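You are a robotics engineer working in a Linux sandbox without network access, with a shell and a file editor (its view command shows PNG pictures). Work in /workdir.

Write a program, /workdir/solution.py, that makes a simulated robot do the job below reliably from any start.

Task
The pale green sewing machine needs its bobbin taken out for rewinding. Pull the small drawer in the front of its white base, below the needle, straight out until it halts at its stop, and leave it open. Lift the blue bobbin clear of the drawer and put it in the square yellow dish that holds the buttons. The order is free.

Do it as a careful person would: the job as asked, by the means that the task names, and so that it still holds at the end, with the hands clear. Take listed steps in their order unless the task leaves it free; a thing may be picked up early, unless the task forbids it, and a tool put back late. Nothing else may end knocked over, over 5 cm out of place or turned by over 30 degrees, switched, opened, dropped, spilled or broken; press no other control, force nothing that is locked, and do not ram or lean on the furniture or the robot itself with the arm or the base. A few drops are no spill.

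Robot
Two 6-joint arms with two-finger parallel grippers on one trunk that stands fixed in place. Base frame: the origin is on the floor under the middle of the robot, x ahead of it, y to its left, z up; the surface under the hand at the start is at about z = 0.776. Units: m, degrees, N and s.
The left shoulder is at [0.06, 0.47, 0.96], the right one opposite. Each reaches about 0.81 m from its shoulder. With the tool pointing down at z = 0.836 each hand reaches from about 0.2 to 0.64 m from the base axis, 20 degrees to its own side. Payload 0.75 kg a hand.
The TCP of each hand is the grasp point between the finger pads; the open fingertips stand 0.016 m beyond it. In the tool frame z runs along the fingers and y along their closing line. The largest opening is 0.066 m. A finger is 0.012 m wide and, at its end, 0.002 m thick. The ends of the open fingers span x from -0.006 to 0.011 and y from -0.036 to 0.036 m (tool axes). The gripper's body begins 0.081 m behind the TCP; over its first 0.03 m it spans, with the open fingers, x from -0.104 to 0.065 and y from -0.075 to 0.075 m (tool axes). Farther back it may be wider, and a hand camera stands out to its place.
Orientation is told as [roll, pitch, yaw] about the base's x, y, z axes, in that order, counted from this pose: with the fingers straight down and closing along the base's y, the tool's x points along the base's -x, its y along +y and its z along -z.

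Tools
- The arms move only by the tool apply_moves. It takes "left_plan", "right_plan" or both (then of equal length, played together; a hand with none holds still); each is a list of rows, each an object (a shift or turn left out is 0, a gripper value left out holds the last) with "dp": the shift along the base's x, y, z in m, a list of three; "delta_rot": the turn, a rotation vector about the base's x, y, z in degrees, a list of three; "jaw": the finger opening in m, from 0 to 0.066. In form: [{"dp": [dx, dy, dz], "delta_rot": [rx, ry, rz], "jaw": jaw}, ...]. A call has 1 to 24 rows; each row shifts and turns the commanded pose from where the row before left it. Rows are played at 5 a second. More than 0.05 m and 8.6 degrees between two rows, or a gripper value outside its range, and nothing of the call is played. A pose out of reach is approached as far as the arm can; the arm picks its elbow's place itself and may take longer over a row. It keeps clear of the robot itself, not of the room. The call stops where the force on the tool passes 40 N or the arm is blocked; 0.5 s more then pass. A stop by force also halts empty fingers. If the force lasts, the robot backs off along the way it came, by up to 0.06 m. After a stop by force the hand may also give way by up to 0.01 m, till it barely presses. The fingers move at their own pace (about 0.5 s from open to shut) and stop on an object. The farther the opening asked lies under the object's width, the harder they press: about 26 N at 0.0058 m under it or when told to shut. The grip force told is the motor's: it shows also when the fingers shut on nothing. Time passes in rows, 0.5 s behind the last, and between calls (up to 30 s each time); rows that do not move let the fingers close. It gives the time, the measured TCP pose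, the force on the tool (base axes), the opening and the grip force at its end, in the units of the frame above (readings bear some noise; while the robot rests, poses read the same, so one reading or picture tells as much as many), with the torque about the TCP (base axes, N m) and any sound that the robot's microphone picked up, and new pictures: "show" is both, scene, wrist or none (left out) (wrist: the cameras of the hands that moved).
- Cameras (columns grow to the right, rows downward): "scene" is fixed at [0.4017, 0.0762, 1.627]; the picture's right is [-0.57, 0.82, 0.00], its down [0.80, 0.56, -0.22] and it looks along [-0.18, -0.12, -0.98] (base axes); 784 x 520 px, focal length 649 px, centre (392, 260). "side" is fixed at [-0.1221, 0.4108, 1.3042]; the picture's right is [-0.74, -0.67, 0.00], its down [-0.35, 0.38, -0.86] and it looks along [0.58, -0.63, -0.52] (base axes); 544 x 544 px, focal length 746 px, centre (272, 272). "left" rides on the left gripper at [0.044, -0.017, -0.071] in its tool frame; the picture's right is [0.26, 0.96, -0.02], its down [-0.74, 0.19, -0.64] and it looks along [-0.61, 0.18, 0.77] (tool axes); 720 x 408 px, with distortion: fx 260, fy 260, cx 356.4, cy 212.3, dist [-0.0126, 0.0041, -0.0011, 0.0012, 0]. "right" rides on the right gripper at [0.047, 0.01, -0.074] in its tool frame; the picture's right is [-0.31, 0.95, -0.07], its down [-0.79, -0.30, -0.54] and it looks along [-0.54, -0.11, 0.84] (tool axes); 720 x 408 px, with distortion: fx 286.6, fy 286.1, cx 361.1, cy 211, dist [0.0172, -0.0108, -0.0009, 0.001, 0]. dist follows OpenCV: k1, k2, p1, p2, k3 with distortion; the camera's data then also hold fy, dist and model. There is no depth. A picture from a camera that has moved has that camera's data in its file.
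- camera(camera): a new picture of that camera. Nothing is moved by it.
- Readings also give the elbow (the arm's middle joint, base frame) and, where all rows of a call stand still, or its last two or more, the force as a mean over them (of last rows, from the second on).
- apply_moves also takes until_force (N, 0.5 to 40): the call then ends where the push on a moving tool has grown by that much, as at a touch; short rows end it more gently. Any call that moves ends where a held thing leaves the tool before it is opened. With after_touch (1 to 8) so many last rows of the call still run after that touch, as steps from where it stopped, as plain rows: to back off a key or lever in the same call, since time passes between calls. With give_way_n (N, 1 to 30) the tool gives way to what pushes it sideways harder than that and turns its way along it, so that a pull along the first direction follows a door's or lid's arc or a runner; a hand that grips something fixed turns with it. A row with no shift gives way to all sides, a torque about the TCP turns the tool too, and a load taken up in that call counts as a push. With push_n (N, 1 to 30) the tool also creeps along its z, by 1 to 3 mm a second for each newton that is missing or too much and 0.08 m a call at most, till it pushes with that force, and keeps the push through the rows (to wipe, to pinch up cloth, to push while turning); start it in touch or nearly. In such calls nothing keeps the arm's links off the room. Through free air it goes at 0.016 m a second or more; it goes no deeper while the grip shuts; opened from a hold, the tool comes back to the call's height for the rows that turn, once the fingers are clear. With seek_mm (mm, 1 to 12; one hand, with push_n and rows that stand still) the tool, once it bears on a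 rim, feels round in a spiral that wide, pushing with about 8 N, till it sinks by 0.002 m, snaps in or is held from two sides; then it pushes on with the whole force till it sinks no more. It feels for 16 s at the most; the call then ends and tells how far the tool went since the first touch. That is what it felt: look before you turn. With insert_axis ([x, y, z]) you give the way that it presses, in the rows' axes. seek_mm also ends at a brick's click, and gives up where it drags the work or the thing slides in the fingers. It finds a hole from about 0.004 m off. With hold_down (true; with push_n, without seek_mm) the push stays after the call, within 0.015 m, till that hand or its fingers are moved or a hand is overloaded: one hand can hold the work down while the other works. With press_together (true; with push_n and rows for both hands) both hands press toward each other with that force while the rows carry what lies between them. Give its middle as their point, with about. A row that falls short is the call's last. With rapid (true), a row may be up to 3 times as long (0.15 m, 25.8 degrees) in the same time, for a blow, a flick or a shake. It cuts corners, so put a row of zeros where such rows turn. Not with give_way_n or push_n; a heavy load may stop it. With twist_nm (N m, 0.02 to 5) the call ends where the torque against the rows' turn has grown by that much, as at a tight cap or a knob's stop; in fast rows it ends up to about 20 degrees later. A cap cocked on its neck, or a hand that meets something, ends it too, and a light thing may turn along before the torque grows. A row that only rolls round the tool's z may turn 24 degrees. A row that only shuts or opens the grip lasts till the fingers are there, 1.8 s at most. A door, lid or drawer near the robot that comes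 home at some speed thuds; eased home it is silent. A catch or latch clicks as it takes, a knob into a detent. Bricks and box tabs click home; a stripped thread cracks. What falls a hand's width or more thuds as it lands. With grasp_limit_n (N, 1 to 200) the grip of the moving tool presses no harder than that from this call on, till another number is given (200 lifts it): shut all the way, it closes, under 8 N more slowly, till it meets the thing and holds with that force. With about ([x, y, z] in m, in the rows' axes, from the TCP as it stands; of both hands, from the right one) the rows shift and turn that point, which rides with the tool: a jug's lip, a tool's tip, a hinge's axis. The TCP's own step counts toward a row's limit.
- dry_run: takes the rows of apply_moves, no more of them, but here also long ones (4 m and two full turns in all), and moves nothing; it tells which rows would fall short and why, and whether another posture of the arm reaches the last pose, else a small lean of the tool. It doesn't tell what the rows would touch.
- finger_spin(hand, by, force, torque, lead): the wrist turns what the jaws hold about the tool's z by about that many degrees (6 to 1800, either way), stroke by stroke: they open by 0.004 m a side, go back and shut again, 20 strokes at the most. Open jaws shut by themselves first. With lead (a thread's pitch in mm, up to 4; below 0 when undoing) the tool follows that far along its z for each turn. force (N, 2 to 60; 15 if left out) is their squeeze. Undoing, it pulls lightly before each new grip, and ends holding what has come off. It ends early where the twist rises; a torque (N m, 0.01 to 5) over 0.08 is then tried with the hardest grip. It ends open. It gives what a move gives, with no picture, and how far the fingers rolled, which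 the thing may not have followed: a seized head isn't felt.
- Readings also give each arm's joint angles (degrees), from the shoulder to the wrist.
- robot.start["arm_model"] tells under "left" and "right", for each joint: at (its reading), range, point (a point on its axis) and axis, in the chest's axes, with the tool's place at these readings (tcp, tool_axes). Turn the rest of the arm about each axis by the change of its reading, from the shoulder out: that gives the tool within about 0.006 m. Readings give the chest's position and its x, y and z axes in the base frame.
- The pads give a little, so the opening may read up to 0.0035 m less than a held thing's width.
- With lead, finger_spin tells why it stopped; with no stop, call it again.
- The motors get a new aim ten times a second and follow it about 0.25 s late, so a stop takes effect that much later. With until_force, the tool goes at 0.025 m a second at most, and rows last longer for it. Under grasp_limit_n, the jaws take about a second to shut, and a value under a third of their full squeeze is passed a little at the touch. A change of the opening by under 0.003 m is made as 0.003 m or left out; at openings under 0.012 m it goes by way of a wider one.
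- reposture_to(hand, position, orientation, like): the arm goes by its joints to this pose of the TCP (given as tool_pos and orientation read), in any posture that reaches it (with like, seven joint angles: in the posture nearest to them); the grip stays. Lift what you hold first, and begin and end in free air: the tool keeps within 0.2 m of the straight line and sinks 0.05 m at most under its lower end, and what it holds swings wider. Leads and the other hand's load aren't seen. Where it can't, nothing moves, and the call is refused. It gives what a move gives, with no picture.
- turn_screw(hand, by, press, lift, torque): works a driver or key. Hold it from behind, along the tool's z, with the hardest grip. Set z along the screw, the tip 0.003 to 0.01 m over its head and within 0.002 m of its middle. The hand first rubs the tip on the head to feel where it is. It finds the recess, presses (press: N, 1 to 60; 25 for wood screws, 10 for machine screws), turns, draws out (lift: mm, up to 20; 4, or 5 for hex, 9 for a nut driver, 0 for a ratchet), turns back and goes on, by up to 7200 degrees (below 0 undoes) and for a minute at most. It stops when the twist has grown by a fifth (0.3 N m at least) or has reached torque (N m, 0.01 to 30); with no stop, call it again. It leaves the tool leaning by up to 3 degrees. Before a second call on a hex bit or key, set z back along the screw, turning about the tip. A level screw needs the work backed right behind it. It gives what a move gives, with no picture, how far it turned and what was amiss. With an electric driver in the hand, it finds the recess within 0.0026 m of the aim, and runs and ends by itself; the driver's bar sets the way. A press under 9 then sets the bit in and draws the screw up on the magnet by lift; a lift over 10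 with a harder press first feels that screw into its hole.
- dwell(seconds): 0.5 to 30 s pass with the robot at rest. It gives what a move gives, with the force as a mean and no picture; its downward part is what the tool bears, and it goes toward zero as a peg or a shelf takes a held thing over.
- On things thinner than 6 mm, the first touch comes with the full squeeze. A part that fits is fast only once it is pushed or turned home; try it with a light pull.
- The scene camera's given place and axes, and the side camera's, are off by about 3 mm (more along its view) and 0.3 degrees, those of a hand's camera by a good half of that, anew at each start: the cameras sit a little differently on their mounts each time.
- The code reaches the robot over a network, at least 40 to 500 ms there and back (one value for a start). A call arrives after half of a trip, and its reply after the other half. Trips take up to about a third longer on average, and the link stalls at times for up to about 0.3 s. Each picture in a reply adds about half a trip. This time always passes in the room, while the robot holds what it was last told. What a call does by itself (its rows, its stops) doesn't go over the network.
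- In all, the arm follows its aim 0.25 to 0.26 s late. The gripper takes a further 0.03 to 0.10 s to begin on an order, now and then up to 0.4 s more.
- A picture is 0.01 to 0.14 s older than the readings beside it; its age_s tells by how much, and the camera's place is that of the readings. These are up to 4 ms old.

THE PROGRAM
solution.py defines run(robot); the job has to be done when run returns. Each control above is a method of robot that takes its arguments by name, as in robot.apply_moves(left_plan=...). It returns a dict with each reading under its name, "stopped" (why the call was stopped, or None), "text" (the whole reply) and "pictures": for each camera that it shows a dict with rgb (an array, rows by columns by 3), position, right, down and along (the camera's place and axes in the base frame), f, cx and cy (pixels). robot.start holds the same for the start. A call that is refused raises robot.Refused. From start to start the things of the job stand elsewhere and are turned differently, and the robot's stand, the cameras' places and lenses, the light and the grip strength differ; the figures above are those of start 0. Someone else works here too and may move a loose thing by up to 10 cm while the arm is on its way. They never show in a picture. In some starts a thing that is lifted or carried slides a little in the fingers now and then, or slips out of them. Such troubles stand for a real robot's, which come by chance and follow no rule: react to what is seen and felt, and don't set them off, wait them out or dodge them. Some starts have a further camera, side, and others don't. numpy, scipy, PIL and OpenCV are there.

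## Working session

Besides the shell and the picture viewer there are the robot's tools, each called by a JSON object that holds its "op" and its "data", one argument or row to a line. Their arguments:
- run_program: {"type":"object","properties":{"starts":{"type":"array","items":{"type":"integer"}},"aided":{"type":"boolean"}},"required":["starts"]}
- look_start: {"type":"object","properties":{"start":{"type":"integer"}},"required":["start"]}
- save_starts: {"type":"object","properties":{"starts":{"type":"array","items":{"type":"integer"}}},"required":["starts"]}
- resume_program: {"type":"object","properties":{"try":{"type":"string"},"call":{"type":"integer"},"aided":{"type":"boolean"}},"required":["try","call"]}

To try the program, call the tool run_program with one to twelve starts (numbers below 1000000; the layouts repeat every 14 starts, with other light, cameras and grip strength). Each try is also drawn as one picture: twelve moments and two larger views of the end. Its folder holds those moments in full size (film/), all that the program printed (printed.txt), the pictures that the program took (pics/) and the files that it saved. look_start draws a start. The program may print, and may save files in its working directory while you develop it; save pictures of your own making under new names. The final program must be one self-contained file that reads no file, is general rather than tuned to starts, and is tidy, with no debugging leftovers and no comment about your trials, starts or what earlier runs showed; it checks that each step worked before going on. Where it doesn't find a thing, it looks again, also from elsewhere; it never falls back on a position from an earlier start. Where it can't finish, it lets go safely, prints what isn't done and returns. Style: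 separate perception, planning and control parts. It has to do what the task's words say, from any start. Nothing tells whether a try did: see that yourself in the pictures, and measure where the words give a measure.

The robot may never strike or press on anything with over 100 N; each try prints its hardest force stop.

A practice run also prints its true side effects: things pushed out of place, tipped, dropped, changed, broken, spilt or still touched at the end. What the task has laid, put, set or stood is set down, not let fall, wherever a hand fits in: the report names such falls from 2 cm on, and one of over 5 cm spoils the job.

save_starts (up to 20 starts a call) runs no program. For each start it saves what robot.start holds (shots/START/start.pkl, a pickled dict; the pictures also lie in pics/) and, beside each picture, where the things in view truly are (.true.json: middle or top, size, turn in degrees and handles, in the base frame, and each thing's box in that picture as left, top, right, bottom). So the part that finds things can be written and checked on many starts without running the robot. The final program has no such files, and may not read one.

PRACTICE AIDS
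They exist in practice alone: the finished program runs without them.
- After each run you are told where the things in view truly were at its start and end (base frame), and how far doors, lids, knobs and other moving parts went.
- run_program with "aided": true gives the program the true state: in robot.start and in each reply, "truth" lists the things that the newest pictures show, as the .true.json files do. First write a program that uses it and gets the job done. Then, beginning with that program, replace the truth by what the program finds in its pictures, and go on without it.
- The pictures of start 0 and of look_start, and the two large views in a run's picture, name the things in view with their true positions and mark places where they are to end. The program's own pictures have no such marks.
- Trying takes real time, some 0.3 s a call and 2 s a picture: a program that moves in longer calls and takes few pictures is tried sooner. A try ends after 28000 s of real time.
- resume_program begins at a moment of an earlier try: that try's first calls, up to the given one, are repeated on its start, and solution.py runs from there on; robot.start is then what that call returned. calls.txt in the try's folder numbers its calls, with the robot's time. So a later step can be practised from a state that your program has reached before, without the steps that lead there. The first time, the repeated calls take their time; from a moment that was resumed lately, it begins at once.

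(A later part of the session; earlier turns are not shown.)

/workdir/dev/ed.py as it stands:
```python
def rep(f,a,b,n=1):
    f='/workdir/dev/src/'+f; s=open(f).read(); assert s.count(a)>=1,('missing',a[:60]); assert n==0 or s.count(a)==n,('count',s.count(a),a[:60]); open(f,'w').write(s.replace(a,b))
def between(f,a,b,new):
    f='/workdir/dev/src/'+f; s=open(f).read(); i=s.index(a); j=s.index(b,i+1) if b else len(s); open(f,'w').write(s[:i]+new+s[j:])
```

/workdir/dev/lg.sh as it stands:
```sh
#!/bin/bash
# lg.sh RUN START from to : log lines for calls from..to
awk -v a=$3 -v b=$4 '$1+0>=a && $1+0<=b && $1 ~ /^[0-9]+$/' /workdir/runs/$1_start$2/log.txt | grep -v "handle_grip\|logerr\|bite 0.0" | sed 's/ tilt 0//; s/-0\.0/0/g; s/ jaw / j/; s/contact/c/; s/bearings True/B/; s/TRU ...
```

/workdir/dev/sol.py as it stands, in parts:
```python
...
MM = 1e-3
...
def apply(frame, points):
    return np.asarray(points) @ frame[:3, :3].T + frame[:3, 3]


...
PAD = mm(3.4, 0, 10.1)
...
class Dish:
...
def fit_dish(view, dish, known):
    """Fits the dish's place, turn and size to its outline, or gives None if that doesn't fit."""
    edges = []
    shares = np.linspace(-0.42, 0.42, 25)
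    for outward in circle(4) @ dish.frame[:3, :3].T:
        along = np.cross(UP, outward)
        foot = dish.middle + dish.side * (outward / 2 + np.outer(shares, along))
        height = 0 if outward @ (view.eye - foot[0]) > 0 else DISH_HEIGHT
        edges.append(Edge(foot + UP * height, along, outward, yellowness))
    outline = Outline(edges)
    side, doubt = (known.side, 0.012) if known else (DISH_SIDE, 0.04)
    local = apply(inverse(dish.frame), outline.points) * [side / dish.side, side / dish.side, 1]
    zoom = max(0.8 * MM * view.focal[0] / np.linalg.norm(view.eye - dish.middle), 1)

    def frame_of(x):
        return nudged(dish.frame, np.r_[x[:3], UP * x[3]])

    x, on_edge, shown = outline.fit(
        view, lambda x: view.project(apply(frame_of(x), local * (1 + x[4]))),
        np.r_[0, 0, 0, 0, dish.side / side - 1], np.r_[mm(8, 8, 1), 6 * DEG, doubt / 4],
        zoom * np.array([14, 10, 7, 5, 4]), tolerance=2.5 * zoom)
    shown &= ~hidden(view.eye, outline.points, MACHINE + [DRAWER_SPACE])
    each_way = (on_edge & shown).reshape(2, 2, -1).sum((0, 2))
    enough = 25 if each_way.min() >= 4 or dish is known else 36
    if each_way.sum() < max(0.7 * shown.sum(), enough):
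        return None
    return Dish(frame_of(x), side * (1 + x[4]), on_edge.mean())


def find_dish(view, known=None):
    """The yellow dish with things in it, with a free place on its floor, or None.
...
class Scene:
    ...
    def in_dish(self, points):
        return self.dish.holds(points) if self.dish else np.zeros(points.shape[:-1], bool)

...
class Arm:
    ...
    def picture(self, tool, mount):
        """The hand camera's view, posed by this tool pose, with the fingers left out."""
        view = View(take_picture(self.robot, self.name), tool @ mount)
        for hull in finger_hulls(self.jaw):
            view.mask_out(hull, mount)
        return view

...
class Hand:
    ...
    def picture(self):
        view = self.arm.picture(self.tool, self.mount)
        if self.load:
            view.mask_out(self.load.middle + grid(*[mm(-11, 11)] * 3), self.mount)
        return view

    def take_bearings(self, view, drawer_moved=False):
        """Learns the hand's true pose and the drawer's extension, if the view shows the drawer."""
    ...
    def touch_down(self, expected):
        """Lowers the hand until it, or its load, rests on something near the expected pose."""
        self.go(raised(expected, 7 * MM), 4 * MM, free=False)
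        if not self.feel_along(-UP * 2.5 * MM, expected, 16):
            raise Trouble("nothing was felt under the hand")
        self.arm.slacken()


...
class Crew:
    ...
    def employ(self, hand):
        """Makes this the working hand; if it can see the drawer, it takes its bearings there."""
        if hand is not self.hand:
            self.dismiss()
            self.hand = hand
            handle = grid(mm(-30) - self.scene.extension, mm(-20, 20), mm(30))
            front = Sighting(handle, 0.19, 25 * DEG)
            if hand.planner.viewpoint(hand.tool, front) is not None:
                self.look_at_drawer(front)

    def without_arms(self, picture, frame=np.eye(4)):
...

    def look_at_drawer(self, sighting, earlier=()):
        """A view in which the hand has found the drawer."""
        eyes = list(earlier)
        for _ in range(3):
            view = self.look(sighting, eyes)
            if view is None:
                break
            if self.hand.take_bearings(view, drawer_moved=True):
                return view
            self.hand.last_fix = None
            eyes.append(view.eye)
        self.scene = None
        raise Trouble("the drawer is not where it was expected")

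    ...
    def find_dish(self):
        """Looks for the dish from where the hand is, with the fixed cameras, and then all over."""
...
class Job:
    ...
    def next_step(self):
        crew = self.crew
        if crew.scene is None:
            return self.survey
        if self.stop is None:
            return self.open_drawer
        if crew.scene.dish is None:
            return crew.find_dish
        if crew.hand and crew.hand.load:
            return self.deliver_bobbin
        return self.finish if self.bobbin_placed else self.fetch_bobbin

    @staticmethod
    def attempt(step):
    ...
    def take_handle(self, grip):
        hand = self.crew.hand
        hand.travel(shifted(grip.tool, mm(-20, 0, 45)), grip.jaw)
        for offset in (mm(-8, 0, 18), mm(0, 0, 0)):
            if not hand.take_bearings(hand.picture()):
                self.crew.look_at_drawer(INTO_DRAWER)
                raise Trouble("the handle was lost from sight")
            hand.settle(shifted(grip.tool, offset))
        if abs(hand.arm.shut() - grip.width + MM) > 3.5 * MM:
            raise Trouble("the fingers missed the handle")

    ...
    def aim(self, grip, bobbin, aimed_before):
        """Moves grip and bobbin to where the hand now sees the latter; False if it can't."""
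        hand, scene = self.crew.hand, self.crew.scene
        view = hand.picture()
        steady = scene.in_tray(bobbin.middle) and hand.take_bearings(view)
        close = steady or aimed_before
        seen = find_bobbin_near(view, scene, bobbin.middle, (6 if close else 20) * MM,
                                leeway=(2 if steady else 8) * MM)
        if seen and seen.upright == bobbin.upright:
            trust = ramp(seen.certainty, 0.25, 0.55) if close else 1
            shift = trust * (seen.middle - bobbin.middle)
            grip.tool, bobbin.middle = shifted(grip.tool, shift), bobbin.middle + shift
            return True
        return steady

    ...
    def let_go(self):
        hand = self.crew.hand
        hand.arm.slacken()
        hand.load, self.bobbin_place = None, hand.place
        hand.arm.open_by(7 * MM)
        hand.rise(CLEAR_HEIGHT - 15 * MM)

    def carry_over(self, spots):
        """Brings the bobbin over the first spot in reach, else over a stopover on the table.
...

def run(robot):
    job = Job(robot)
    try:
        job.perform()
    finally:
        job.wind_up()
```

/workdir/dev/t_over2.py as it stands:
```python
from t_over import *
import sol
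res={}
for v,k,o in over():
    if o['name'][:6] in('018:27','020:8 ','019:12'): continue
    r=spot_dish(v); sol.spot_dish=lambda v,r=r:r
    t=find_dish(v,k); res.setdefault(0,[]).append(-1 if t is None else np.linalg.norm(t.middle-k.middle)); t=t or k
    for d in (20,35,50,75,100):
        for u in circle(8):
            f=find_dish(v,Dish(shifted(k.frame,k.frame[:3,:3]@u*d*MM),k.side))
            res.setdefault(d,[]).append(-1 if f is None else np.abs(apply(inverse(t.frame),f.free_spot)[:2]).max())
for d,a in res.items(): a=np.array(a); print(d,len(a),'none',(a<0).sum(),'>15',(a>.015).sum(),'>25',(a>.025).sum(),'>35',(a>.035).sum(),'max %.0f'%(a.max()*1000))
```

```bash
cd /workdir/dev && python - <<'E'
from ed import *
rep('30_dish.py','''    enough = 25 if each_way.min() >= 4 or dish is known else 36
    if each_way.sum() < max(0.7 * shown.sum(), enough):
        return None
''','''    if each_way.sum() < max(0.7 * shown.sum(), 25):
        return None
    if each_way.min() < 4 and each_way.sum() < 36:
        # Parts of two opposite walls confirm a known place, but don't tell a new one.
        return Dish(dish.frame, dish.side, on_edge.mean()) if dish is known else None
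''')
rep('80_job.py','''                self.look_at_drawer(front)
''','''                first = all(other.last_fix is None for other in self.hands)
                self.look_at_drawer(front, drawer_moved=first)
''')
rep('80_job.py','''    def look_at_drawer(self, sighting, earlier=()):''','''    def look_at_drawer(self, sighting, earlier=(), drawer_moved=True):''')
rep('80_job.py','''            if self.hand.take_bearings(view, drawer_moved=True):
                return view
            self.hand.last_fix = None
''','''            if self.hand.take_bearings(view, drawer_moved):
                return view
            self.hand.last_fix, drawer_moved = None, True
''')
rep('80_job.py','''            if not hand.take_bearings(hand.picture()):
''','''            view = hand.picture()
            if not (hand.take_bearings(view) or hand.take_bearings(view, drawer_moved=True)):
''')
between('80_job.py','''        crew = self.crew
        spot = crew.scene.dish.free_spot''','\n\ndef run(robot)','''        crew = self.crew
        spot = crew.scene.dish.free_spot
        release = self.carry_over([spot])
        if crew.scene.in_dish(apply(release, PAD)):
            crew.find_dish()
        else:
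            crew.scene.dish = find_dish(crew.hand.picture(), crew.scene.dish) or crew.scene.dish
        shift = crew.scene.dish.free_spot - spot
        if np.linalg.norm(shift) < 20 * MM:
            crew.hand.touch_down(self.carry_over([spot + 0.6 * shift, spot]))
            self.let_go()
''')
E
./build.sh dev/rec0.py; python t_over2.py; awk 'length>100' sol.py; cd ..; dev/lg.sh 027 313 30 75 | grep -v "creep\|picture\|B q" | cut -c1-110
```

```text
0 56 none 1 >15 3 >25 1 >35 1 max 97
20 448 none 41 >15 7 >25 2 >35 1 max 36
35 448 none 51 >15 5 >25 5 >35 4 max 53
50 448 none 55 >15 1 >25 1 >35 1 max 53
75 448 none 56 >15 0 >25 0 >35 0 max 8
100 448 none 57 >15 0 >25 0 >35 0 max 8
 30 == fetch_bobbin
 31 go l (-51.8 -17.8 74.2) h45 p-0 r-15 miss (-0.3 -0.3 -1.2) j66.0 
 32 bobbin (-29.5 13.1 21.0) up c1.00 T (-29.7 13.4 21.0)
 32 bobbin_grip L h8 p30 r4 j26.2 merit -22.8
 32 bobbin_grip R h15 p30 r12 j26.2 merit -21.1
 32 bobbin_grip L h8 p30 r4 j26.2 merit -22.8
 33 go l (-29.5 13.1 75.5) h8 p30 r4 miss (0.9 -0.2 0.6) j26.0 
 34 bobbin (-30.1 13.1 21.0) up c1.00 T (-29.7 13.4 21.0)
 35 go l (-30.1 13.1 54.5) h8 p30 r4 miss (0.4 -0.2 -0.1) j26.0 
 36 bobbin (-30.5 13.4 21.0) up c0.95 T (-29.7 13.4 21.0)
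 37 go l (-30.5 13.4 42.5) h8 p30 r4 miss (-1.5 1.7 -3.5) j26.0 
 38 go l (-30.5 13.4 42.5) h8 p30 r4 miss (-0.5 0.1 -1.0) j26.0 
 39 bobbin (-30.7 13.3 21.0) up c0.40 T (-29.7 13.4 21.0)
 40 go l (-30.6 13.3 34.0) h8 p30 r4 miss (-0.3 0.8 0.2) j26.0 c
 41 descended (-30.6 13.3 30.5) miss (-0.8 1.4 -0.2)
 42 shut (7,) -> 22.6 5.9 (-30.1 14.9 30.0)
 42 >> Setback: the fingers missed the bobbin
 44 open_by (0.007,) -> 29.5 0.2 (-30.0 14.8 30.1)
 45 go l (-30.0 14.8 73.6) h7 p30 r4 miss (-1.2 -0.2 -1.2) j29.5 c
 46 == fetch_bobbin
 47 go l (-51.8 -17.8 74.2) h45 p-0 r-15 miss (-0.9 0.8 -1.5) j66.0 
 48 bobbin (-30.4 13.7 21.0) up c0.99 T (-30.8 14.3 21.0)
 48 bobbin_grip L h8 p30 r8 j26.2 merit -23.3
 48 bobbin_grip R h7 p25 r12 j26.2 merit -22.0
 48 bobbin_grip L h8 p30 r8 j26.2 merit -23.3
 49 go l (-30.4 13.7 76.2) h8 p30 r8 miss (-1.4 1.1 -2.7) j26.9 
 50 bobbin (-30.9 13.7 21.0) up c1.00 T (-30.8 14.3 21.0)
 51 go l (-30.9 13.7 55.2) h8 p30 r8 miss (-0.6 0.2 -0.6) j26.9 
 52 bobbin (-31.3 13.7 21.0) up c0.67 T (-30.8 14.3 21.0)
 53 go l (-31.3 13.7 43.2) h8 p30 r8 miss (-0.3 1.9 -1.7) j26.9 
 54 go l (-31.3 13.7 43.2) h8 p30 r8 miss (0 -1.1 0.3) j26.9 
 55 go l (-31.3 13.7 43.2) h8 p30 r8 miss (0 0.0 -0.1) j26.9 
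 56 bobbin (-31.3 13.4 21.0) up c0.40 T (-30.8 14.3 21.0)
 57 go l (-31.3 13.6 34.7) h8 p30 r8 miss (-0.6 0.5 -0.8) j26.9 c
 58 descended (-31.3 13.6 31.2) miss (-1.3 1.3 -1.6)
 59 shut (7,) -> 19.5 6.1 (-32.7 13.0 30.2)
 59 bite 0.5
 60 go l (-29.6 8.5 31.2) h7 p30 r8 miss (0.3 -0.1 -0.9) j19.5 c
 61 go l (-26.5 3.9 32.2) h7 p30 r8 miss (-0.2 0.1 -1.1) j19.5 c
 62 go l (-23.4 -0.6 33.2) h7 p30 r8 miss (-0.3 -0.5 -0.4) j19.5 c
 64 open_by (0.007,) -> 26.5 0.1 (-24.0 -0.6 33.2)
 65 go l (-24.0 -0.6 59.5) h7 p29 r9 miss (-0.3 -0.3 -1.5) j26.5 c
 65 == fetch_bobbin
 66 go l (-51.8 -17.8 74.2) h45 p-0 r-15 miss (0.5 0.7 -1.3) j66.0 
 67 bobbin (-21.8 -0.8 21.0) up c1.00 T (-21.5 0.0 21.0)
 67 bobbin_grip L h-0 p30 r0 j28.2 merit -7.3
 67 bobbin_grip R h15 p30 r4 j26.2 merit -6.5
 67 bobbin_grip L h-0 p30 r0 j28.2 merit -7.3
 68 go l (-21.8 -0.8 69.8) h-0 p30 r0 miss (-0.2 0.4 -2.4) j30.0 
 69 bobbin (-22.2 -0.6 21.0) up c1.00 T (-21.5 0.0 21.0)
 70 go l (-22.2 -0.6 48.8) h-0 p30 r0 miss (0.2 0.1 0) j30.0 
 71 bobbin (-22.6 -0.3 21.0) up c1.00 T (-21.5 0.0 21.0)
 72 go l (-22.6 -0.3 36.8) h-0 p30 r0 miss (0.1 -0.1 0.0) j30.0 
 73 bobbin (-22.8 -0.3 21.0) up c1.00 T (-21.5 0.0 21.0)
 74 go l (-22.8 -0.3 28.3) h-0 p30 r0 miss (0.3 0.1 0.9) j30.0 c
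 75 descended (-22.8 -0.3 24.8) miss (-0.7 -0.3 -0.1)
```

```bash
cd /workdir && cat dev/build.sh && wc -l dev/src/*.py && cat dev/rec0.py
```

```text
#!/bin/bash
# build.sh [extra files...]: concatenates the parts (and dev-only extras) into solution.py
cd /workdir; cat dev/src/*.py > dev/sol.py; cat dev/sol.py "$@" > solution.py
   205 dev/src/00_head.py
   226 dev/src/10_view.py
   187 dev/src/20_machine.py
   121 dev/src/30_dish.py
   190 dev/src/40_bobbin.py
   158 dev/src/50_kin.py
   329 dev/src/60_plan.py
   259 dev/src/70_arm.py
   519 dev/src/80_job.py
  2194 total


# ---- dev only: recording and logging
import pickle as _pk, time as _time, traceback as _tb
_LOG=open('log.txt','w'); _REC=[]; _ST={'truth':{},'n':0,'job':None}; _VIEWS=[]
def _p(*a): print('%3d'%_ST['n'],*a,file=_LOG,flush=True)
def _v(x,k=1000): return '('+' '.join('%.1f'%(a*k) for a in x)+')'
def _ang(T):
    if T is None: return 'None'
    a=Rotation.from_matrix(T[:3,:3]@POINTING_DOWN).as_euler('ZXY',degrees=True); return 'h%.0f p%.0f r%.0f'%(a[0],-a[2],a[1])
class _Robot:
    def __init__(s,r): s._r=r; s.start=r.start; s.Refused=r.Refused; s._truth(r.start)
    def _truth(s,r):
        for t in r.get('truth') or []:
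            if 'centre' in t and t['name']!='sewing button':
                old=_ST['truth'].get(t['name']); _ST['truth'][t['name']]=t
                if old and t['name'] not in('fitted bobbin','sewing machine bobbin drawer') and np.linalg.norm(np.subtract(old['centre'],t['centre']))>.004: _p('!! MOVED',t['name'],old['centre'],t['centre'])
    def __getattr__(s,n):
        def f(**k):
            _ST['n']+=1
            try: r=getattr(s._r,n)(**k)
            except s.Refused as e: _p('!! REFUSED',n,e); _REC.append((n,k,str(e))); raise
            _REC.append((n,k,r)); s._truth(r)
            if n!='camera': _ST['last']=r
            if r.get('stopped'): _p('!! STOPPED',r['stopped'])
            odd=[l for l in r['text'].split('\n') if not l.startswith(('left','right','time','chest'))or 'short' in l]
            odd=[l for l in odd if 'so far' not in l]
            if odd and n!='camera': _p('!! TEXT',odd)
            return r
        return f
def _wrap(owner,name,after):
    f=owner[name] if isinstance(owner,dict) else getattr(owner,name)
    def g(*a,**k):
        r=f(*a,**k)
        try: after(r,*a,**k)
        except Exception: _p('logerr',name,_tb.format_exc())
        return r
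    if isinstance(owner,dict): owner[name]=g
    else: setattr(owner,name,g)
def _trueM():
    T=_ST['truth']
    if 'M' not in _ST:
        REF={'sewing machine':(0.095,-0.1243),'sewing machine start button':(0.037,-0.2443),'sewing machine power switch':(0.030,-0.2993),'sewing machine bobbin winder':(0.107,-0.2593),'sewing machine needle bar':(0.089,0),'sewing machine hand wheel':(0.101,-0.3433),'sewing machine presser foot':(0.110,0.0427)}
        n=[k for k in REF if k in T]; A=np.array([REF[k] for k in n]); B=np.array([T[k]['centre'][:2] for k in n])
        a=(A-A.mean(0))@[1,1j]; b=(B-B.mean(0))@[1,1j]; th=np.angle((b*a.conj()).sum())
        M=pose([0,0,T['sewing machine']['foot_top_z'][0]],turn(UP*th)); M[:2,3]=B.mean(0)-M[:2,:2]@A.mean(0)
        if 'sewing machine needle bar' not in T: return M
        _ST['M']=M
    return _ST['M']
def _t(name):
    t=_ST['truth'].get(name)
    if not t: return ''
    return 'TRUE '+('%.1f'%(t['now']*1000) if 'now' in t else _v(apply(inverse(_trueM()),t['centre']))+' tilt %s'%t.get('tilt'))
def _force(a): return _v(_ST['last'][a.name+'_ft_force'],1)
_wrap(Hand,'go',lambda r,h,g,*a,**k:_p('  go',h.arm.name[0],_v(apply(g,PAD)),_ang(g),'miss',_v(h.miss(g)),'jaw %.1f'%(h.arm.jaw*1000),'' if k.get('free',True) else 'contact'))
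_wrap(Arm,'urge',lambda r,a,o,**k:_p('  urge',_v(o),'->',_v(apply(_ST['crew'].hand.tool,PAD)) if _ST['crew'].hand else '',_force(a)))
for _n in('shut','open_by'): _wrap(Arm,_n,lambda r,a,*x,_n=_n:_p('  %s %s -> %.1f'%(_n,x,a.jaw*1000),_ST['last'][a.name+'_gripper_force'],_v(_ST['crew'].hand.place)))
def _pic(v,h): _ST['before']=h.tool; v.n=_ST['n']; _VIEWS.append((v,dict(n=v.n,exp=v.frame,hand=h.arm.name,jaw=h.arm.jaw,mount=h.mount,truth=dict(_ST['truth']),e=h.scene.extension,dish=h.scene.dish and (h.scene.dish.frame,h.scene.dish.side)))); _p('picture',_t('fitted bobbin'))
_wrap(Hand,'picture',_pic)
def _fix(vs,j,frame=None):
    for i,v in enumerate(vs): v.n=_ST['n']-len(vs)+1+i; _VIEWS.append((v,dict(n=v.n,exp=v.frame,hand=j.fixed_cameras[i],truth=dict(_ST['truth']),e=j.scene.extension if j.scene else 0,dish=j.scene and j.scene.dish and (j.scene.dish.frame,j.scene.dish.side))))
_wrap(Crew,'fixed_views',_fix)
_wrap(Hand,'take_bearings',lambda r,h,v,**k:_p('bearings',r,'q %.2f'%getattr(v,'quality',-1),'ext %.1f'%(h.scene.extension*1000),_t('sewing machine bobbin drawer'),'jump',_v(h.miss(_ST['before'])),_v(difference(h.tool,_ST['before'])[3:],57.3)))
_b=lambda r: r and '%s %s c%.2f'%(_v(r.middle),'up' if r.upright else _v(r.axis,1),r.certainty)
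_wrap(globals(),'find_bobbin_near',lambda r,*a,**k:_p('bobbin',_b(r),_t('fitted bobbin')))
_wrap(globals(),'suspect_bobbins',lambda r,*a,**k:_p('suspects',[_b(x) for x in r],_t('fitted bobbin')))
_wrap(globals(),'bite',lambda r,*a:len(r)==1 and _ST['crew'].hand and np.allclose(a[0][0],_ST['crew'].hand.tool) and _p('bite %.1f'%(r[0]*1000)))
_wrap(globals(),'find_dish',lambda r,*a,**k:_p('dish',r and (_v(r.middle),_v(r.free_spot),'c%.2f'%r.certainty),_t('button saucer')))
_wrap(globals(),'locate_machine',lambda r,*a,**k:_p('machine',None if r is None else (_v(r[:3,3]),'err',_v(difference(r,_trueM())*[1,1,1,.0573,.0573,.0573]) if _ST['truth'] else '')))
for _n in('bobbin_grip','handle_grip'): _wrap(Planner,_n,lambda r,p,*a,_n=_n,**k:_p(_n,'LR'[int(p.kinematics.shoulder[1]<0)],_ang(r.tool),'jaw %.1f merit %.1f'%(r.jaw*1000,r.merit)))
_wrap(Job,'__init__',lambda r,j,*a:_ST.update(job=j,crew=j.crew))
_wrap(Job,'next_step',lambda r,j:_p('==',r.__name__))
_run=run; _print=print
def print(*a,**k):
    if 'file' not in k: _p('>>',*a)
    _print(*a,**k)
def run(robot):
    t=_time.process_time()
    try: _run(_Robot(robot))
    finally:
        _p('cpu %.0f'%(_time.process_time()-t),[np.degrees(a.learnt).round(1).tolist() for a in _ST['crew'].arms])
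        _pk.dump(dict(start=robot.start,rec=_REC,M=_ST.get('M'),views=[dict(d,frame=v.frame,free=np.packbits(v.free>.99,axis=1)) for v,d in _VIEWS]),open('rec.pkl','wb'))
_wrap(Hand,'descend',lambda r,h,g:_p('  descended',_v(apply(g,PAD)),'miss',_v(h.miss(g))))
_wrap(Arm,'turn_command',lambda r,a,c:_p('  creep',_v(apply(_ST['crew'].hand.tool,PAD))))
```

```bash
cd /workdir && cat dev/src/80_job.py
```

```text
# --------------------------------------------------------------------------------------
# The job
# --------------------------------------------------------------------------------------

CLEAR_HEIGHT = 65 * MM
CARRY_HEIGHT = 40 * MM
STOP_TOLERANCE = 0.8 * MM
PINCH_FORCE = 7
SURE = 0.47
INTO_DRAWER = Sighting(grid(mm(-42, -25, -8), mm(-14, 14), mm(27)), 155 * MM, 25 * DEG)


def onto_table(place, distance, finger_height=70 * MM, least_slant=0.0):
    points = place * [1, 1, 0] + UP * 8 * MM + circle(4) * 10 * MM
    return Sighting(points, distance, 42 * DEG, finger_height, least_slant)


class Crew:
    """Both hands and the fixed cameras: which hand works, and what is found by looking."""

    def __init__(self, robot):
        self.robot = robot
        pictures = robot.start["pictures"]
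        self.fixed_cameras = [name for name in ("scene", "side") if name in pictures]
        self.arms = [Arm(robot, name) for name in ("left", "right")]
        self.mounts = [calibrate_mount(pictures[arm.name], arm.tool, arm.jaw) for arm in self.arms]
        self.first_views = [self.without_arms(pictures[name]) for name in self.fixed_cameras]
        self.machine = locate_machine(self.first_views)
        self.scene, self.hands, self.hand = None, [], None

    def park(self, arm, room=0.2):
        """Draws a hand back and swings it aside, out of the way of cameras and other hand."""
        side = np.sign(arm.kinematics.shoulder[1])
        end = BASE[int(side > 0), 1]
        edge = 0.25 if self.machine is None else side * (self.machine[1, 3] + end)
        place = np.array([0.29, side * np.clip(edge + room, 0.14, 0.8), 1.05])
        back = np.array([min(place[0] - arm.tool[0, 3], 0), 0, max(1.0 - arm.tool[2, 3], 0)])
        arm.urge(back, rows=3 + int(np.linalg.norm(back) / (20 * MM)))
        arm.reposture(pose(place, POINTING_DOWN))

    def dismiss(self):
        if self.hand:
            self.hand.rise(CLEAR_HEIGHT)
            self.park(self.hand.arm)
            self.hand = None

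    def employ(self, hand):
        """Makes this the working hand; if it can see the drawer, it takes its bearings there."""
        if hand is not self.hand:
            self.dismiss()
            self.hand = hand
            handle = grid(mm(-30) - self.scene.extension, mm(-20, 20), mm(30))
            front = Sighting(handle, 0.19, 25 * DEG)
            if hand.planner.viewpoint(hand.tool, front) is not None:
                first = all(other.last_fix is None for other in self.hands)
                self.look_at_drawer(front, drawer_moved=first)

    def without_arms(self, picture, frame=np.eye(4)):
        """The picture as a view posed in a frame, with the arms left out."""
        view = View(picture, inverse(frame) @ camera_pose(picture))
        for hull in (hull for arm in self.arms for hull in arm.hulls()):
            view.mask_out(hull, camera_pose(picture))
        return view

    def fixed_views(self, frame=np.eye(4)):
        pictures = [take_picture(self.robot, name) for name in self.fixed_cameras]
        return [self.without_arms(picture, frame) for picture in pictures]

    def survey(self):
        """Finds the machine, with the arms moved aside in one way after another."""
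        self.dismiss()
        views, self.first_views = self.first_views, []
        for attempt, room in enumerate((0.2, 0.0, 0.4, -0.25)):
            for arm, mount in zip(self.arms, self.mounts):
                self.park(arm, room)
                if attempt:
                    views.append(arm.picture(arm.tool, mount))
            views += self.fixed_views()
            machine = locate_machine(views)
            if machine is not None:
                self.machine, self.scene = machine, Scene(machine)
                self.hands = [Hand(*parts, self.scene) for parts in zip(self.arms, self.mounts)]
                return
        raise NotFound("the sewing machine was not found")

    def look(self, sighting, earlier=()):
        """The view of a hand that can have this sighting, if possible the working one; or None."""
        busy = self.hand and self.hand.load
        for hand in [self.hand] if busy else sorted(self.hands, key=lambda h: h is not self.hand):
            if hand.planner.viewpoint(hand.tool, sighting) is not None:
                self.employ(hand)
                hand.travel(hand.planner.viewpoint(hand.tool, sighting, earlier), JAW_OPEN)
                return hand.picture()
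        return None

    def look_at_drawer(self, sighting, earlier=(), drawer_moved=True):
        """A view in which the hand has found the drawer."""
        eyes = list(earlier)
        for _ in range(3):
            view = self.look(sighting, eyes)
            if view is None:
                break
            if self.hand.take_bearings(view, drawer_moved):
                return view
            self.hand.last_fix, drawer_moved = None, True
            eyes.append(view.eye)
        self.scene = None
        raise Trouble("the drawer is not where it was expected")

    def look_at_table(self, sighting, earlier=()):
        """A view of a place on the table, or None; notes the dish if that shows in it."""
        view = self.look(sighting, earlier)
        if view:
            self.hand.take_bearings(view)
            self.scene.dish = find_dish(view, self.scene.dish) or self.scene.dish
        return view

    def sweep(self, start):
        """Views of the table before and beside the machine, beginning near a place."""
        places = np.vstack([grid(mm(-70), mm(-400, -250, -100, 100, 250), [0]), mm(90, 190, 0)])
        for place in sorted(places, key=lambda place: np.linalg.norm(place - start)):
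            view = self.look_at_table(onto_table(place, 0.24, 95 * MM))
            if view:
                yield view

    def find_dish(self):
        """Looks for the dish from where the hand is, with the fixed cameras, and then all over."""
        scene, known = self.scene, self.scene.dish
        scene.dish = (self.hand and find_dish(self.hand.picture(), known)
                      or surest(find_dish(view, known) for view in self.fixed_views(scene.frame)))
        views = self.sweep(self.hand.place if self.hand else mm(0, -200, 0))
        while scene.dish is None:
            if next(views, None) is None:
                raise NotFound("the dish was not found")

    def bobbin_in_tray(self):
        eyes = []
        for _ in range(3):
            view = self.look_at_drawer(INTO_DRAWER, eyes)
            bobbin = find_bobbin_near(view, self.scene, mm(-24, 0, 0), 24 * MM)
            if bobbin and bobbin.certainty > 0.52 - 0.08 * len(eyes):
                return bobbin
            eyes.append(view.eye)
        return None

    def bobbin_in_dish(self):
        eyes = []
        for _ in range(3):
            view = self.look_at_table(onto_table(self.scene.dish.middle, 0.16, 55 * MM), eyes)
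            if view is None:
                break
            bobbin = find_bobbin_near(view, self.scene, self.scene.dish.middle, 60 * MM)
            if bobbin and bobbin.certainty > SURE and self.scene.in_dish(bobbin.middle):
                return bobbin
            eyes.append(view.eye)
        return None

    def bobbin_at(self, place, last_place, earlier=()):
        """The bobbin, if a close look shows it near that place.

        Far from the drawer and from its last place its thread has to show, since other
        bobbins may stand there.
        """
        far = min(box_distance(place, DRAWER_SPACE), np.linalg.norm(place - last_place)) > 100 * MM
        eyes, sighting = list(earlier), onto_table(place, 0.185, least_slant=far * 33 * DEG)
        for _ in range(3 if far else 2):
            view = self.look_at_table(sighting, eyes)
            if view is None:
                break
            bobbin = find_bobbin_near(view, self.scene, place, 35 * MM, needs_thread=far)
            if bobbin and bobbin.certainty > SURE:
                return bobbin
            eyes.append(view.eye)
        return None

    def bobbin_among(self, views, last_place):
        """The first suspect in these views that turns out to be the bobbin, or None."""
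        cleared = []
        for view in views:
            for suspect in suspect_bobbins(view, self.scene)[:3]:
                if all(np.linalg.norm(suspect.middle - place) > 25 * MM for place in cleared):
                    cleared.append(suspect.middle)
                    bobbin = self.bobbin_at(suspect.middle, last_place, [view.eye])
                    if bobbin:
                        return bobbin
        return None

    def find_bobbin(self, last_place):
        """Looks for the bobbin where it was last, in the drawer, in the dish and then all over."""
        def nearby():
            return (self.bobbin_at(last_place, last_place)
                    or self.bobbin_among([self.hand.picture()] if self.hand else [], last_place))

        def from_afar():
            self.dismiss()
            return self.bobbin_among(self.fixed_views(self.scene.frame), last_place)

        def all_over():
            return self.bobbin_among(self.sweep(last_place), last_place)

        likeliest = (self.bobbin_in_tray if self.scene.in_tray(last_place) else
                     self.bobbin_in_dish if self.scene.in_dish(last_place) else nearby)
        for search in dict.fromkeys([likeliest, nearby, from_afar, self.bobbin_in_dish,
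                                     self.bobbin_in_tray, all_over]):
            bobbin = search()
            if bobbin:
                return bobbin
        raise NotFound("the bobbin was not found")


class Job:
    """The steps of the task, each checked and, where it went wrong, taken again."""

    MOST_STEPS = 60
    MOST_SETBACKS = 18
    MOST_RIGHTINGS = 4

    def __init__(self, robot):
        self.crew = Crew(robot)
        self.stop = None
        self.pulls = []
        self.bobbin_place = drawn(TRAY_INSIDE, DRAWER_TRAVEL).mean(0)
        self.drags = self.rightings = 0
        self.grip_lift = 0.0
        self.bobbin_placed = self.finished = False

    def perform(self):
        setbacks = 0
        for _ in range(self.MOST_STEPS):
            try:
                self.next_step()()
            except Trouble as trouble:
                print(f"Setback: {trouble}")
                setbacks += trouble.weight
                self.attempt(self.recover)
            if self.finished or setbacks >= self.MOST_SETBACKS:
                break

    def next_step(self):
        crew = self.crew
        if crew.scene is None:
            return self.survey
        if self.stop is None:
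            return self.open_drawer
        if crew.scene.dish is None:
            return crew.find_dish
        if crew.hand and crew.hand.load:
            return self.deliver_bobbin
        return self.finish if self.bobbin_placed else self.fetch_bobbin

    @staticmethod
    def attempt(step):
        try:
            step()
        except Trouble as trouble:
            print(f"Setback: {trouble}")

    def recover(self):
        """Stops pushing and, unless the bobbin is still held, lets go and backs away."""
        hand = self.crew.hand
        if hand is None:
            return
        hand.arm.slacken()
        if hand.load and hand.arm.jaw < BOBBIN_HEIGHT - 4 * MM:
            hand.load, self.bobbin_place = None, hand.place
        if not hand.load:
            hand.arm.open_by(7 * MM)
        hand.rise(CARRY_HEIGHT if hand.load else CLEAR_HEIGHT)
        hand.arm.reposture(hand.arm.tool)

    def wind_up(self):
        """Sets down what is still held, takes the hand away and tells what isn't done."""
        hand = self.crew.hand
        if hand and hand.load:
            below = hand.scene.relief(hand.place + grid(*[np.arange(-20, 21) * MM] * 2, [0])).max()
            self.attempt(lambda: hand.touch_down(raised(hand.tool, below - hand.tip_height)))
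            self.attempt(self.let_go)
        self.attempt(self.crew.dismiss)
        if self.stop is None:
            print("Not done: the drawer is not open to its stop.")
        if not self.bobbin_placed:
            print("Not done: the bobbin is not in the dish.")
        if self.finished:
            print("Done: the drawer is open to its stop and the bobbin lies in the dish.")

    def survey(self):
        crew = self.crew
        crew.survey()
        crew.scene.dish = surest(map(find_dish, crew.fixed_views(crew.scene.frame)))
        crew.scene.extension = self.pulls[-1] if self.pulls else 0.0

    def check_drawer(self, tolerance):
        if self.crew.scene.extension < self.stop - tolerance:
            self.stop, self.pulls = None, []
            raise Trouble("the drawer has slid back from its stop")

    def finish(self):
        self.crew.look_at_drawer(INTO_DRAWER)
        self.check_drawer(STOP_TOLERANCE)
        self.finished = True

    # ---- the drawer

    def drawer_hand(self):
        """The hand best placed for the handle and, after it, for the bobbin."""
        scene = self.crew.scene
        opened = Scene(scene.frame, DRAWER_TRAVEL, scene.dish)
        typical = Bobbin(drawn(TRAY_INSIDE, DRAWER_TRAVEL).mean(0) * [1, 1, 0] + UP * 21 * MM, UP)

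        def merit(hand):
            planner = Planner(hand.arm.kinematics, hand.bearing, hand.mount, opened)
            by_legs, by_bar = (hand.planner.handle_grip(way).merit for way in (False, True))
            return (max(by_legs, by_bar - 20)
                    + max(planner.bobbin_grip(typical, hand.tool).merit, -30))

        return max(self.crew.hands, key=merit)

    def open_drawer(self):
        crew = self.crew
        crew.employ(self.drawer_hand())
        hand = crew.hand
        short_pulls = sum(reached < DRAWER_TRAVEL - 4 * MM for reached in self.pulls)
        grips = [hand.planner.handle_grip(by_its_bar=(short_pulls + n) % 2) for n in (0, 1)]
        grip = next((grip for grip in grips if grip.tool is not None), None)
        if grip is None:
            raise Trouble("the handle is out of reach")
        self.take_handle(grip)
        self.pulls.append(crew.scene.extension)
        try:
            halted = self.pull_handle()
        except Stopped:
            halted = True
            self.recover()
        crew.look_at_drawer(INTO_DRAWER)
        reached = self.pulls[-1] = crew.scene.extension
        stays_there = halted and sum(abs(reached - other) < MM for other in self.pulls) >= 3
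        if reached < DRAWER_TRAVEL - (10 * MM if stays_there else STOP_TOLERANCE):
            raise Trouble("the drawer is short of its stop")
        self.stop = min(reached, DRAWER_TRAVEL)

    def take_handle(self, grip):
        hand = self.crew.hand
        hand.travel(shifted(grip.tool, mm(-20, 0, 45)), grip.jaw)
        for offset in (mm(-8, 0, 18), mm(0, 0, 0)):
            view = hand.picture()
            if not (hand.take_bearings(view) or hand.take_bearings(view, drawer_moved=True)):
                self.crew.look_at_drawer(INTO_DRAWER)
                raise Trouble("the handle was lost from sight")
            hand.settle(shifted(grip.tool, offset))
        if abs(hand.arm.shut() - grip.width + MM) > 3.5 * MM:
            raise Trouble("the fingers missed the handle")

    def pull_handle(self):
        """Pulls the drawer out and lets go of it; True if it was felt to halt."""
        hand, scene = self.crew.hand, self.crew.scene
        stop = shifted(hand.tool, OUTWARD * (DRAWER_TRAVEL - scene.extension))
        free_run = max(hand.miss(stop)[0] - 4 * MM, 2 * MM)
        hand.go(shifted(hand.tool, OUTWARD * free_run), 5 * MM, free=False)
        halted = hand.feel_along(OUTWARD * 1.6 * MM, stop, 24)
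        scene.extension = DRAWER_TRAVEL - max(hand.miss(stop)[0], 0)
        hand.arm.slacken()
        hand.arm.open_by(12 * MM)
        hand.go(shifted(hand.tool, mm(-6, 0, 25)), free=False)
        hand.rise(CLEAR_HEIGHT)
        return halted

    # ---- the bobbin

    def fetch_bobbin(self):
        crew = self.crew
        bobbin = crew.find_bobbin(self.bobbin_place)
        self.bobbin_place = bobbin.middle
        if crew.scene.in_dish(bobbin.middle):
            self.bobbin_placed = bobbin.upright or self.rightings == self.MOST_RIGHTINGS
            self.rightings += 1
            if self.bobbin_placed:
                return
        if crew.scene.in_tray(bobbin.middle):
            self.check_drawer(6 * MM)
        crew.employ(max(crew.hands, key=lambda hand: 3 * (hand is crew.hand)
                        + hand.planner.bobbin_grip(bobbin, hand.tool).merit))
        grip = crew.hand.planner.bobbin_grip(bobbin, crew.hand.tool)
        if grip.tool is None:
            raise Trouble("the bobbin is out of reach")
        if grip.width:
            grip.tool = raised(grip.tool, self.grip_lift)
            self.enclose(grip, bobbin)
            self.pick_up(grip, bobbin)
        else:
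            self.rake_out(grip, bobbin)

    def aim(self, grip, bobbin, aimed_before):
        """Moves grip and bobbin to where the hand now sees the latter; False if it can't."""
        hand, scene = self.crew.hand, self.crew.scene
        view = hand.picture()
        steady = scene.in_tray(bobbin.middle) and hand.take_bearings(view)
        close = steady or aimed_before
        seen = find_bobbin_near(view, scene, bobbin.middle, (6 if close else 20) * MM,
                                leeway=(2 if steady else 8) * MM)
        if seen and seen.upright == bobbin.upright:
            trust = ramp(seen.certainty, 0.25, 0.55) if close else 1
            shift = trust * (seen.middle - bobbin.middle)
            grip.tool, bobbin.middle = shifted(grip.tool, shift), bobbin.middle + shift
            return True
        return steady

    def approach(self, grip, bobbin, heights):
        """Comes down by these heights over the grip, aiming anew between them."""
        hand = self.crew.hand
        hand.travel(raised(grip.tool, heights[0]), grip.jaw)
        aimed = []
        for height in heights[1:]:
            aimed.append(self.aim(grip, bobbin, any(aimed)))
            if aimed[-2:] == [False, False]:
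                raise Trouble("the bobbin was lost from sight")
            hand.settle(raised(grip.tool, height), 0.9 * MM)

    def rake_out(self, rake, bobbin):
        hand = self.crew.hand
        shift = hand.planner.way_out(bobbin)
        self.approach(rake, bobbin, mm(65, 56, 55))
        hand.arm.shut(PINCH_FORCE)
        hand.settle(raised(rake.tool, 15 * MM))
        hand.touch_down(rake.tool)
        hand.go(shifted(hand.tool, shift - UP * 4 * MM), 2 * MM, free=False)
        self.let_go()

    def enclose(self, grip, bobbin):
        """Lowers the open fingers to both sides of the bobbin."""
        hand = self.crew.hand
        self.approach(grip, bobbin, mm(45, 24, 12, 11))
        if not self.crew.scene.in_tray(bobbin.middle):
            # Away from the drawer the height is found by touch, and the fingers kept just above it.
            hand.touch_down(grip.tool)
            hand.bearing.fix(raised(hand.tool, -hand.miss(grip.tool)[2] - 1.2 * MM), hand.arm.tool)
            self.aim(grip, bobbin, True)
            hand.settle(raised(grip.tool, 7 * MM))
        hand.descend(grip.tool)

    def pick_up(self, grip, bobbin):
        """Lifts the enclosed bobbin; if only its top can be held, draws it to a better place."""
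        hand, scene = self.crew.hand, self.crew.scene
        excess = hand.arm.shut(PINCH_FORCE) - grip.width
        if not -3.5 * MM < excess < 2.2 * MM:
            # Too wide, the fingers have a wall too; too narrow, they passed over the bobbin.
            self.grip_lift = np.clip(self.grip_lift + np.sign(excess) * 1.5 * MM, -3 * MM, 3 * MM)
            raise Trouble("the fingers missed the bobbin")
        shallow = bite(hand.tool[None], bobbin, grip.width)[0] < 5.5 * MM
        if shallow and scene.in_tray(bobbin.middle) and self.drags < 2:
            self.drags += 1
            self.tug(hand.planner.seat(grip, bobbin) + UP * 3 * MM)
            self.let_go()
            return
        self.drags, self.grip_lift = 0, 0.0
        hand.arm.shut()
        load = Bobbin(apply(inverse(hand.tool), bobbin.middle) * [1, 0, 1],
                      bobbin.axis @ hand.tool[:3, :3])
        clear_of_base = OUTWARD * max(BOBBIN_RADIUS + 6 * MM - box_distance(bobbin.middle, BASE), 0)
        lift = UP * (CARRY_HEIGHT - scene.floor(bobbin.middle))
        lifted = shifted(hand.tool, clear_of_base + lift)
        self.tug(clear_of_base + UP * 14 * MM)
        hand.load = load
        hand.settle(lifted, 2.5 * MM)

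    def tug(self, shift):
        """Moves the gripped bobbin a short way, unless it won't come along."""
        hand = self.crew.hand
        start, length = hand.tool, np.linalg.norm(shift)
        for share in np.linspace(0, 1, 2 + int(np.linalg.norm(shift[:2]) / (8 * MM)))[1:]:
            goal = shifted(start, share * shift)
            hand.go(goal, 4 * MM, free=False)
            if hand.miss(goal) @ shift / length < -5 * MM - 3 * MM * shift[2] / length:
                raise Trouble("the fingers hold something that is stuck")

    def let_go(self):
        hand = self.crew.hand
        hand.arm.slacken()
        hand.load, self.bobbin_place = None, hand.place
        hand.arm.open_by(7 * MM)
        hand.rise(CLEAR_HEIGHT - 15 * MM)

    def carry_over(self, spots):
        """Brings the bobbin over the first spot in reach, else over a stopover on the table.

        Gives the pose that sets it down there.
        """
        hand = self.crew.hand
        for place in [*spots, *hand.planner.stopovers()]:
            release = hand.planner.release_pose(hand.tool, hand.load, place)
            if release is not None:
                hand.travel(raised(release, CARRY_HEIGHT - place[2]))
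                if hand.arm.jaw < BOBBIN_HEIGHT - 4 * MM:
                    raise Trouble("the bobbin is no longer held")
                return release
        raise Trouble("there is nowhere to set the bobbin down")

    def deliver_bobbin(self):
        """Sets the bobbin into the dish, or where the other hand can take it on from."""
        crew = self.crew
        spot = crew.scene.dish.free_spot
        release = self.carry_over([spot])
        if crew.scene.in_dish(apply(release, PAD)):
            crew.find_dish()
        else:
            crew.scene.dish = find_dish(crew.hand.picture(), crew.scene.dish) or crew.scene.dish
        shift = crew.scene.dish.free_spot - spot
        if np.linalg.norm(shift) < 20 * MM:
            crew.hand.touch_down(self.carry_over([spot + 0.6 * shift, spot]))
            self.let_go()


def run(robot):
    job = Job(robot)
    try:
        job.perform()
    finally:
        job.wind_up()
```

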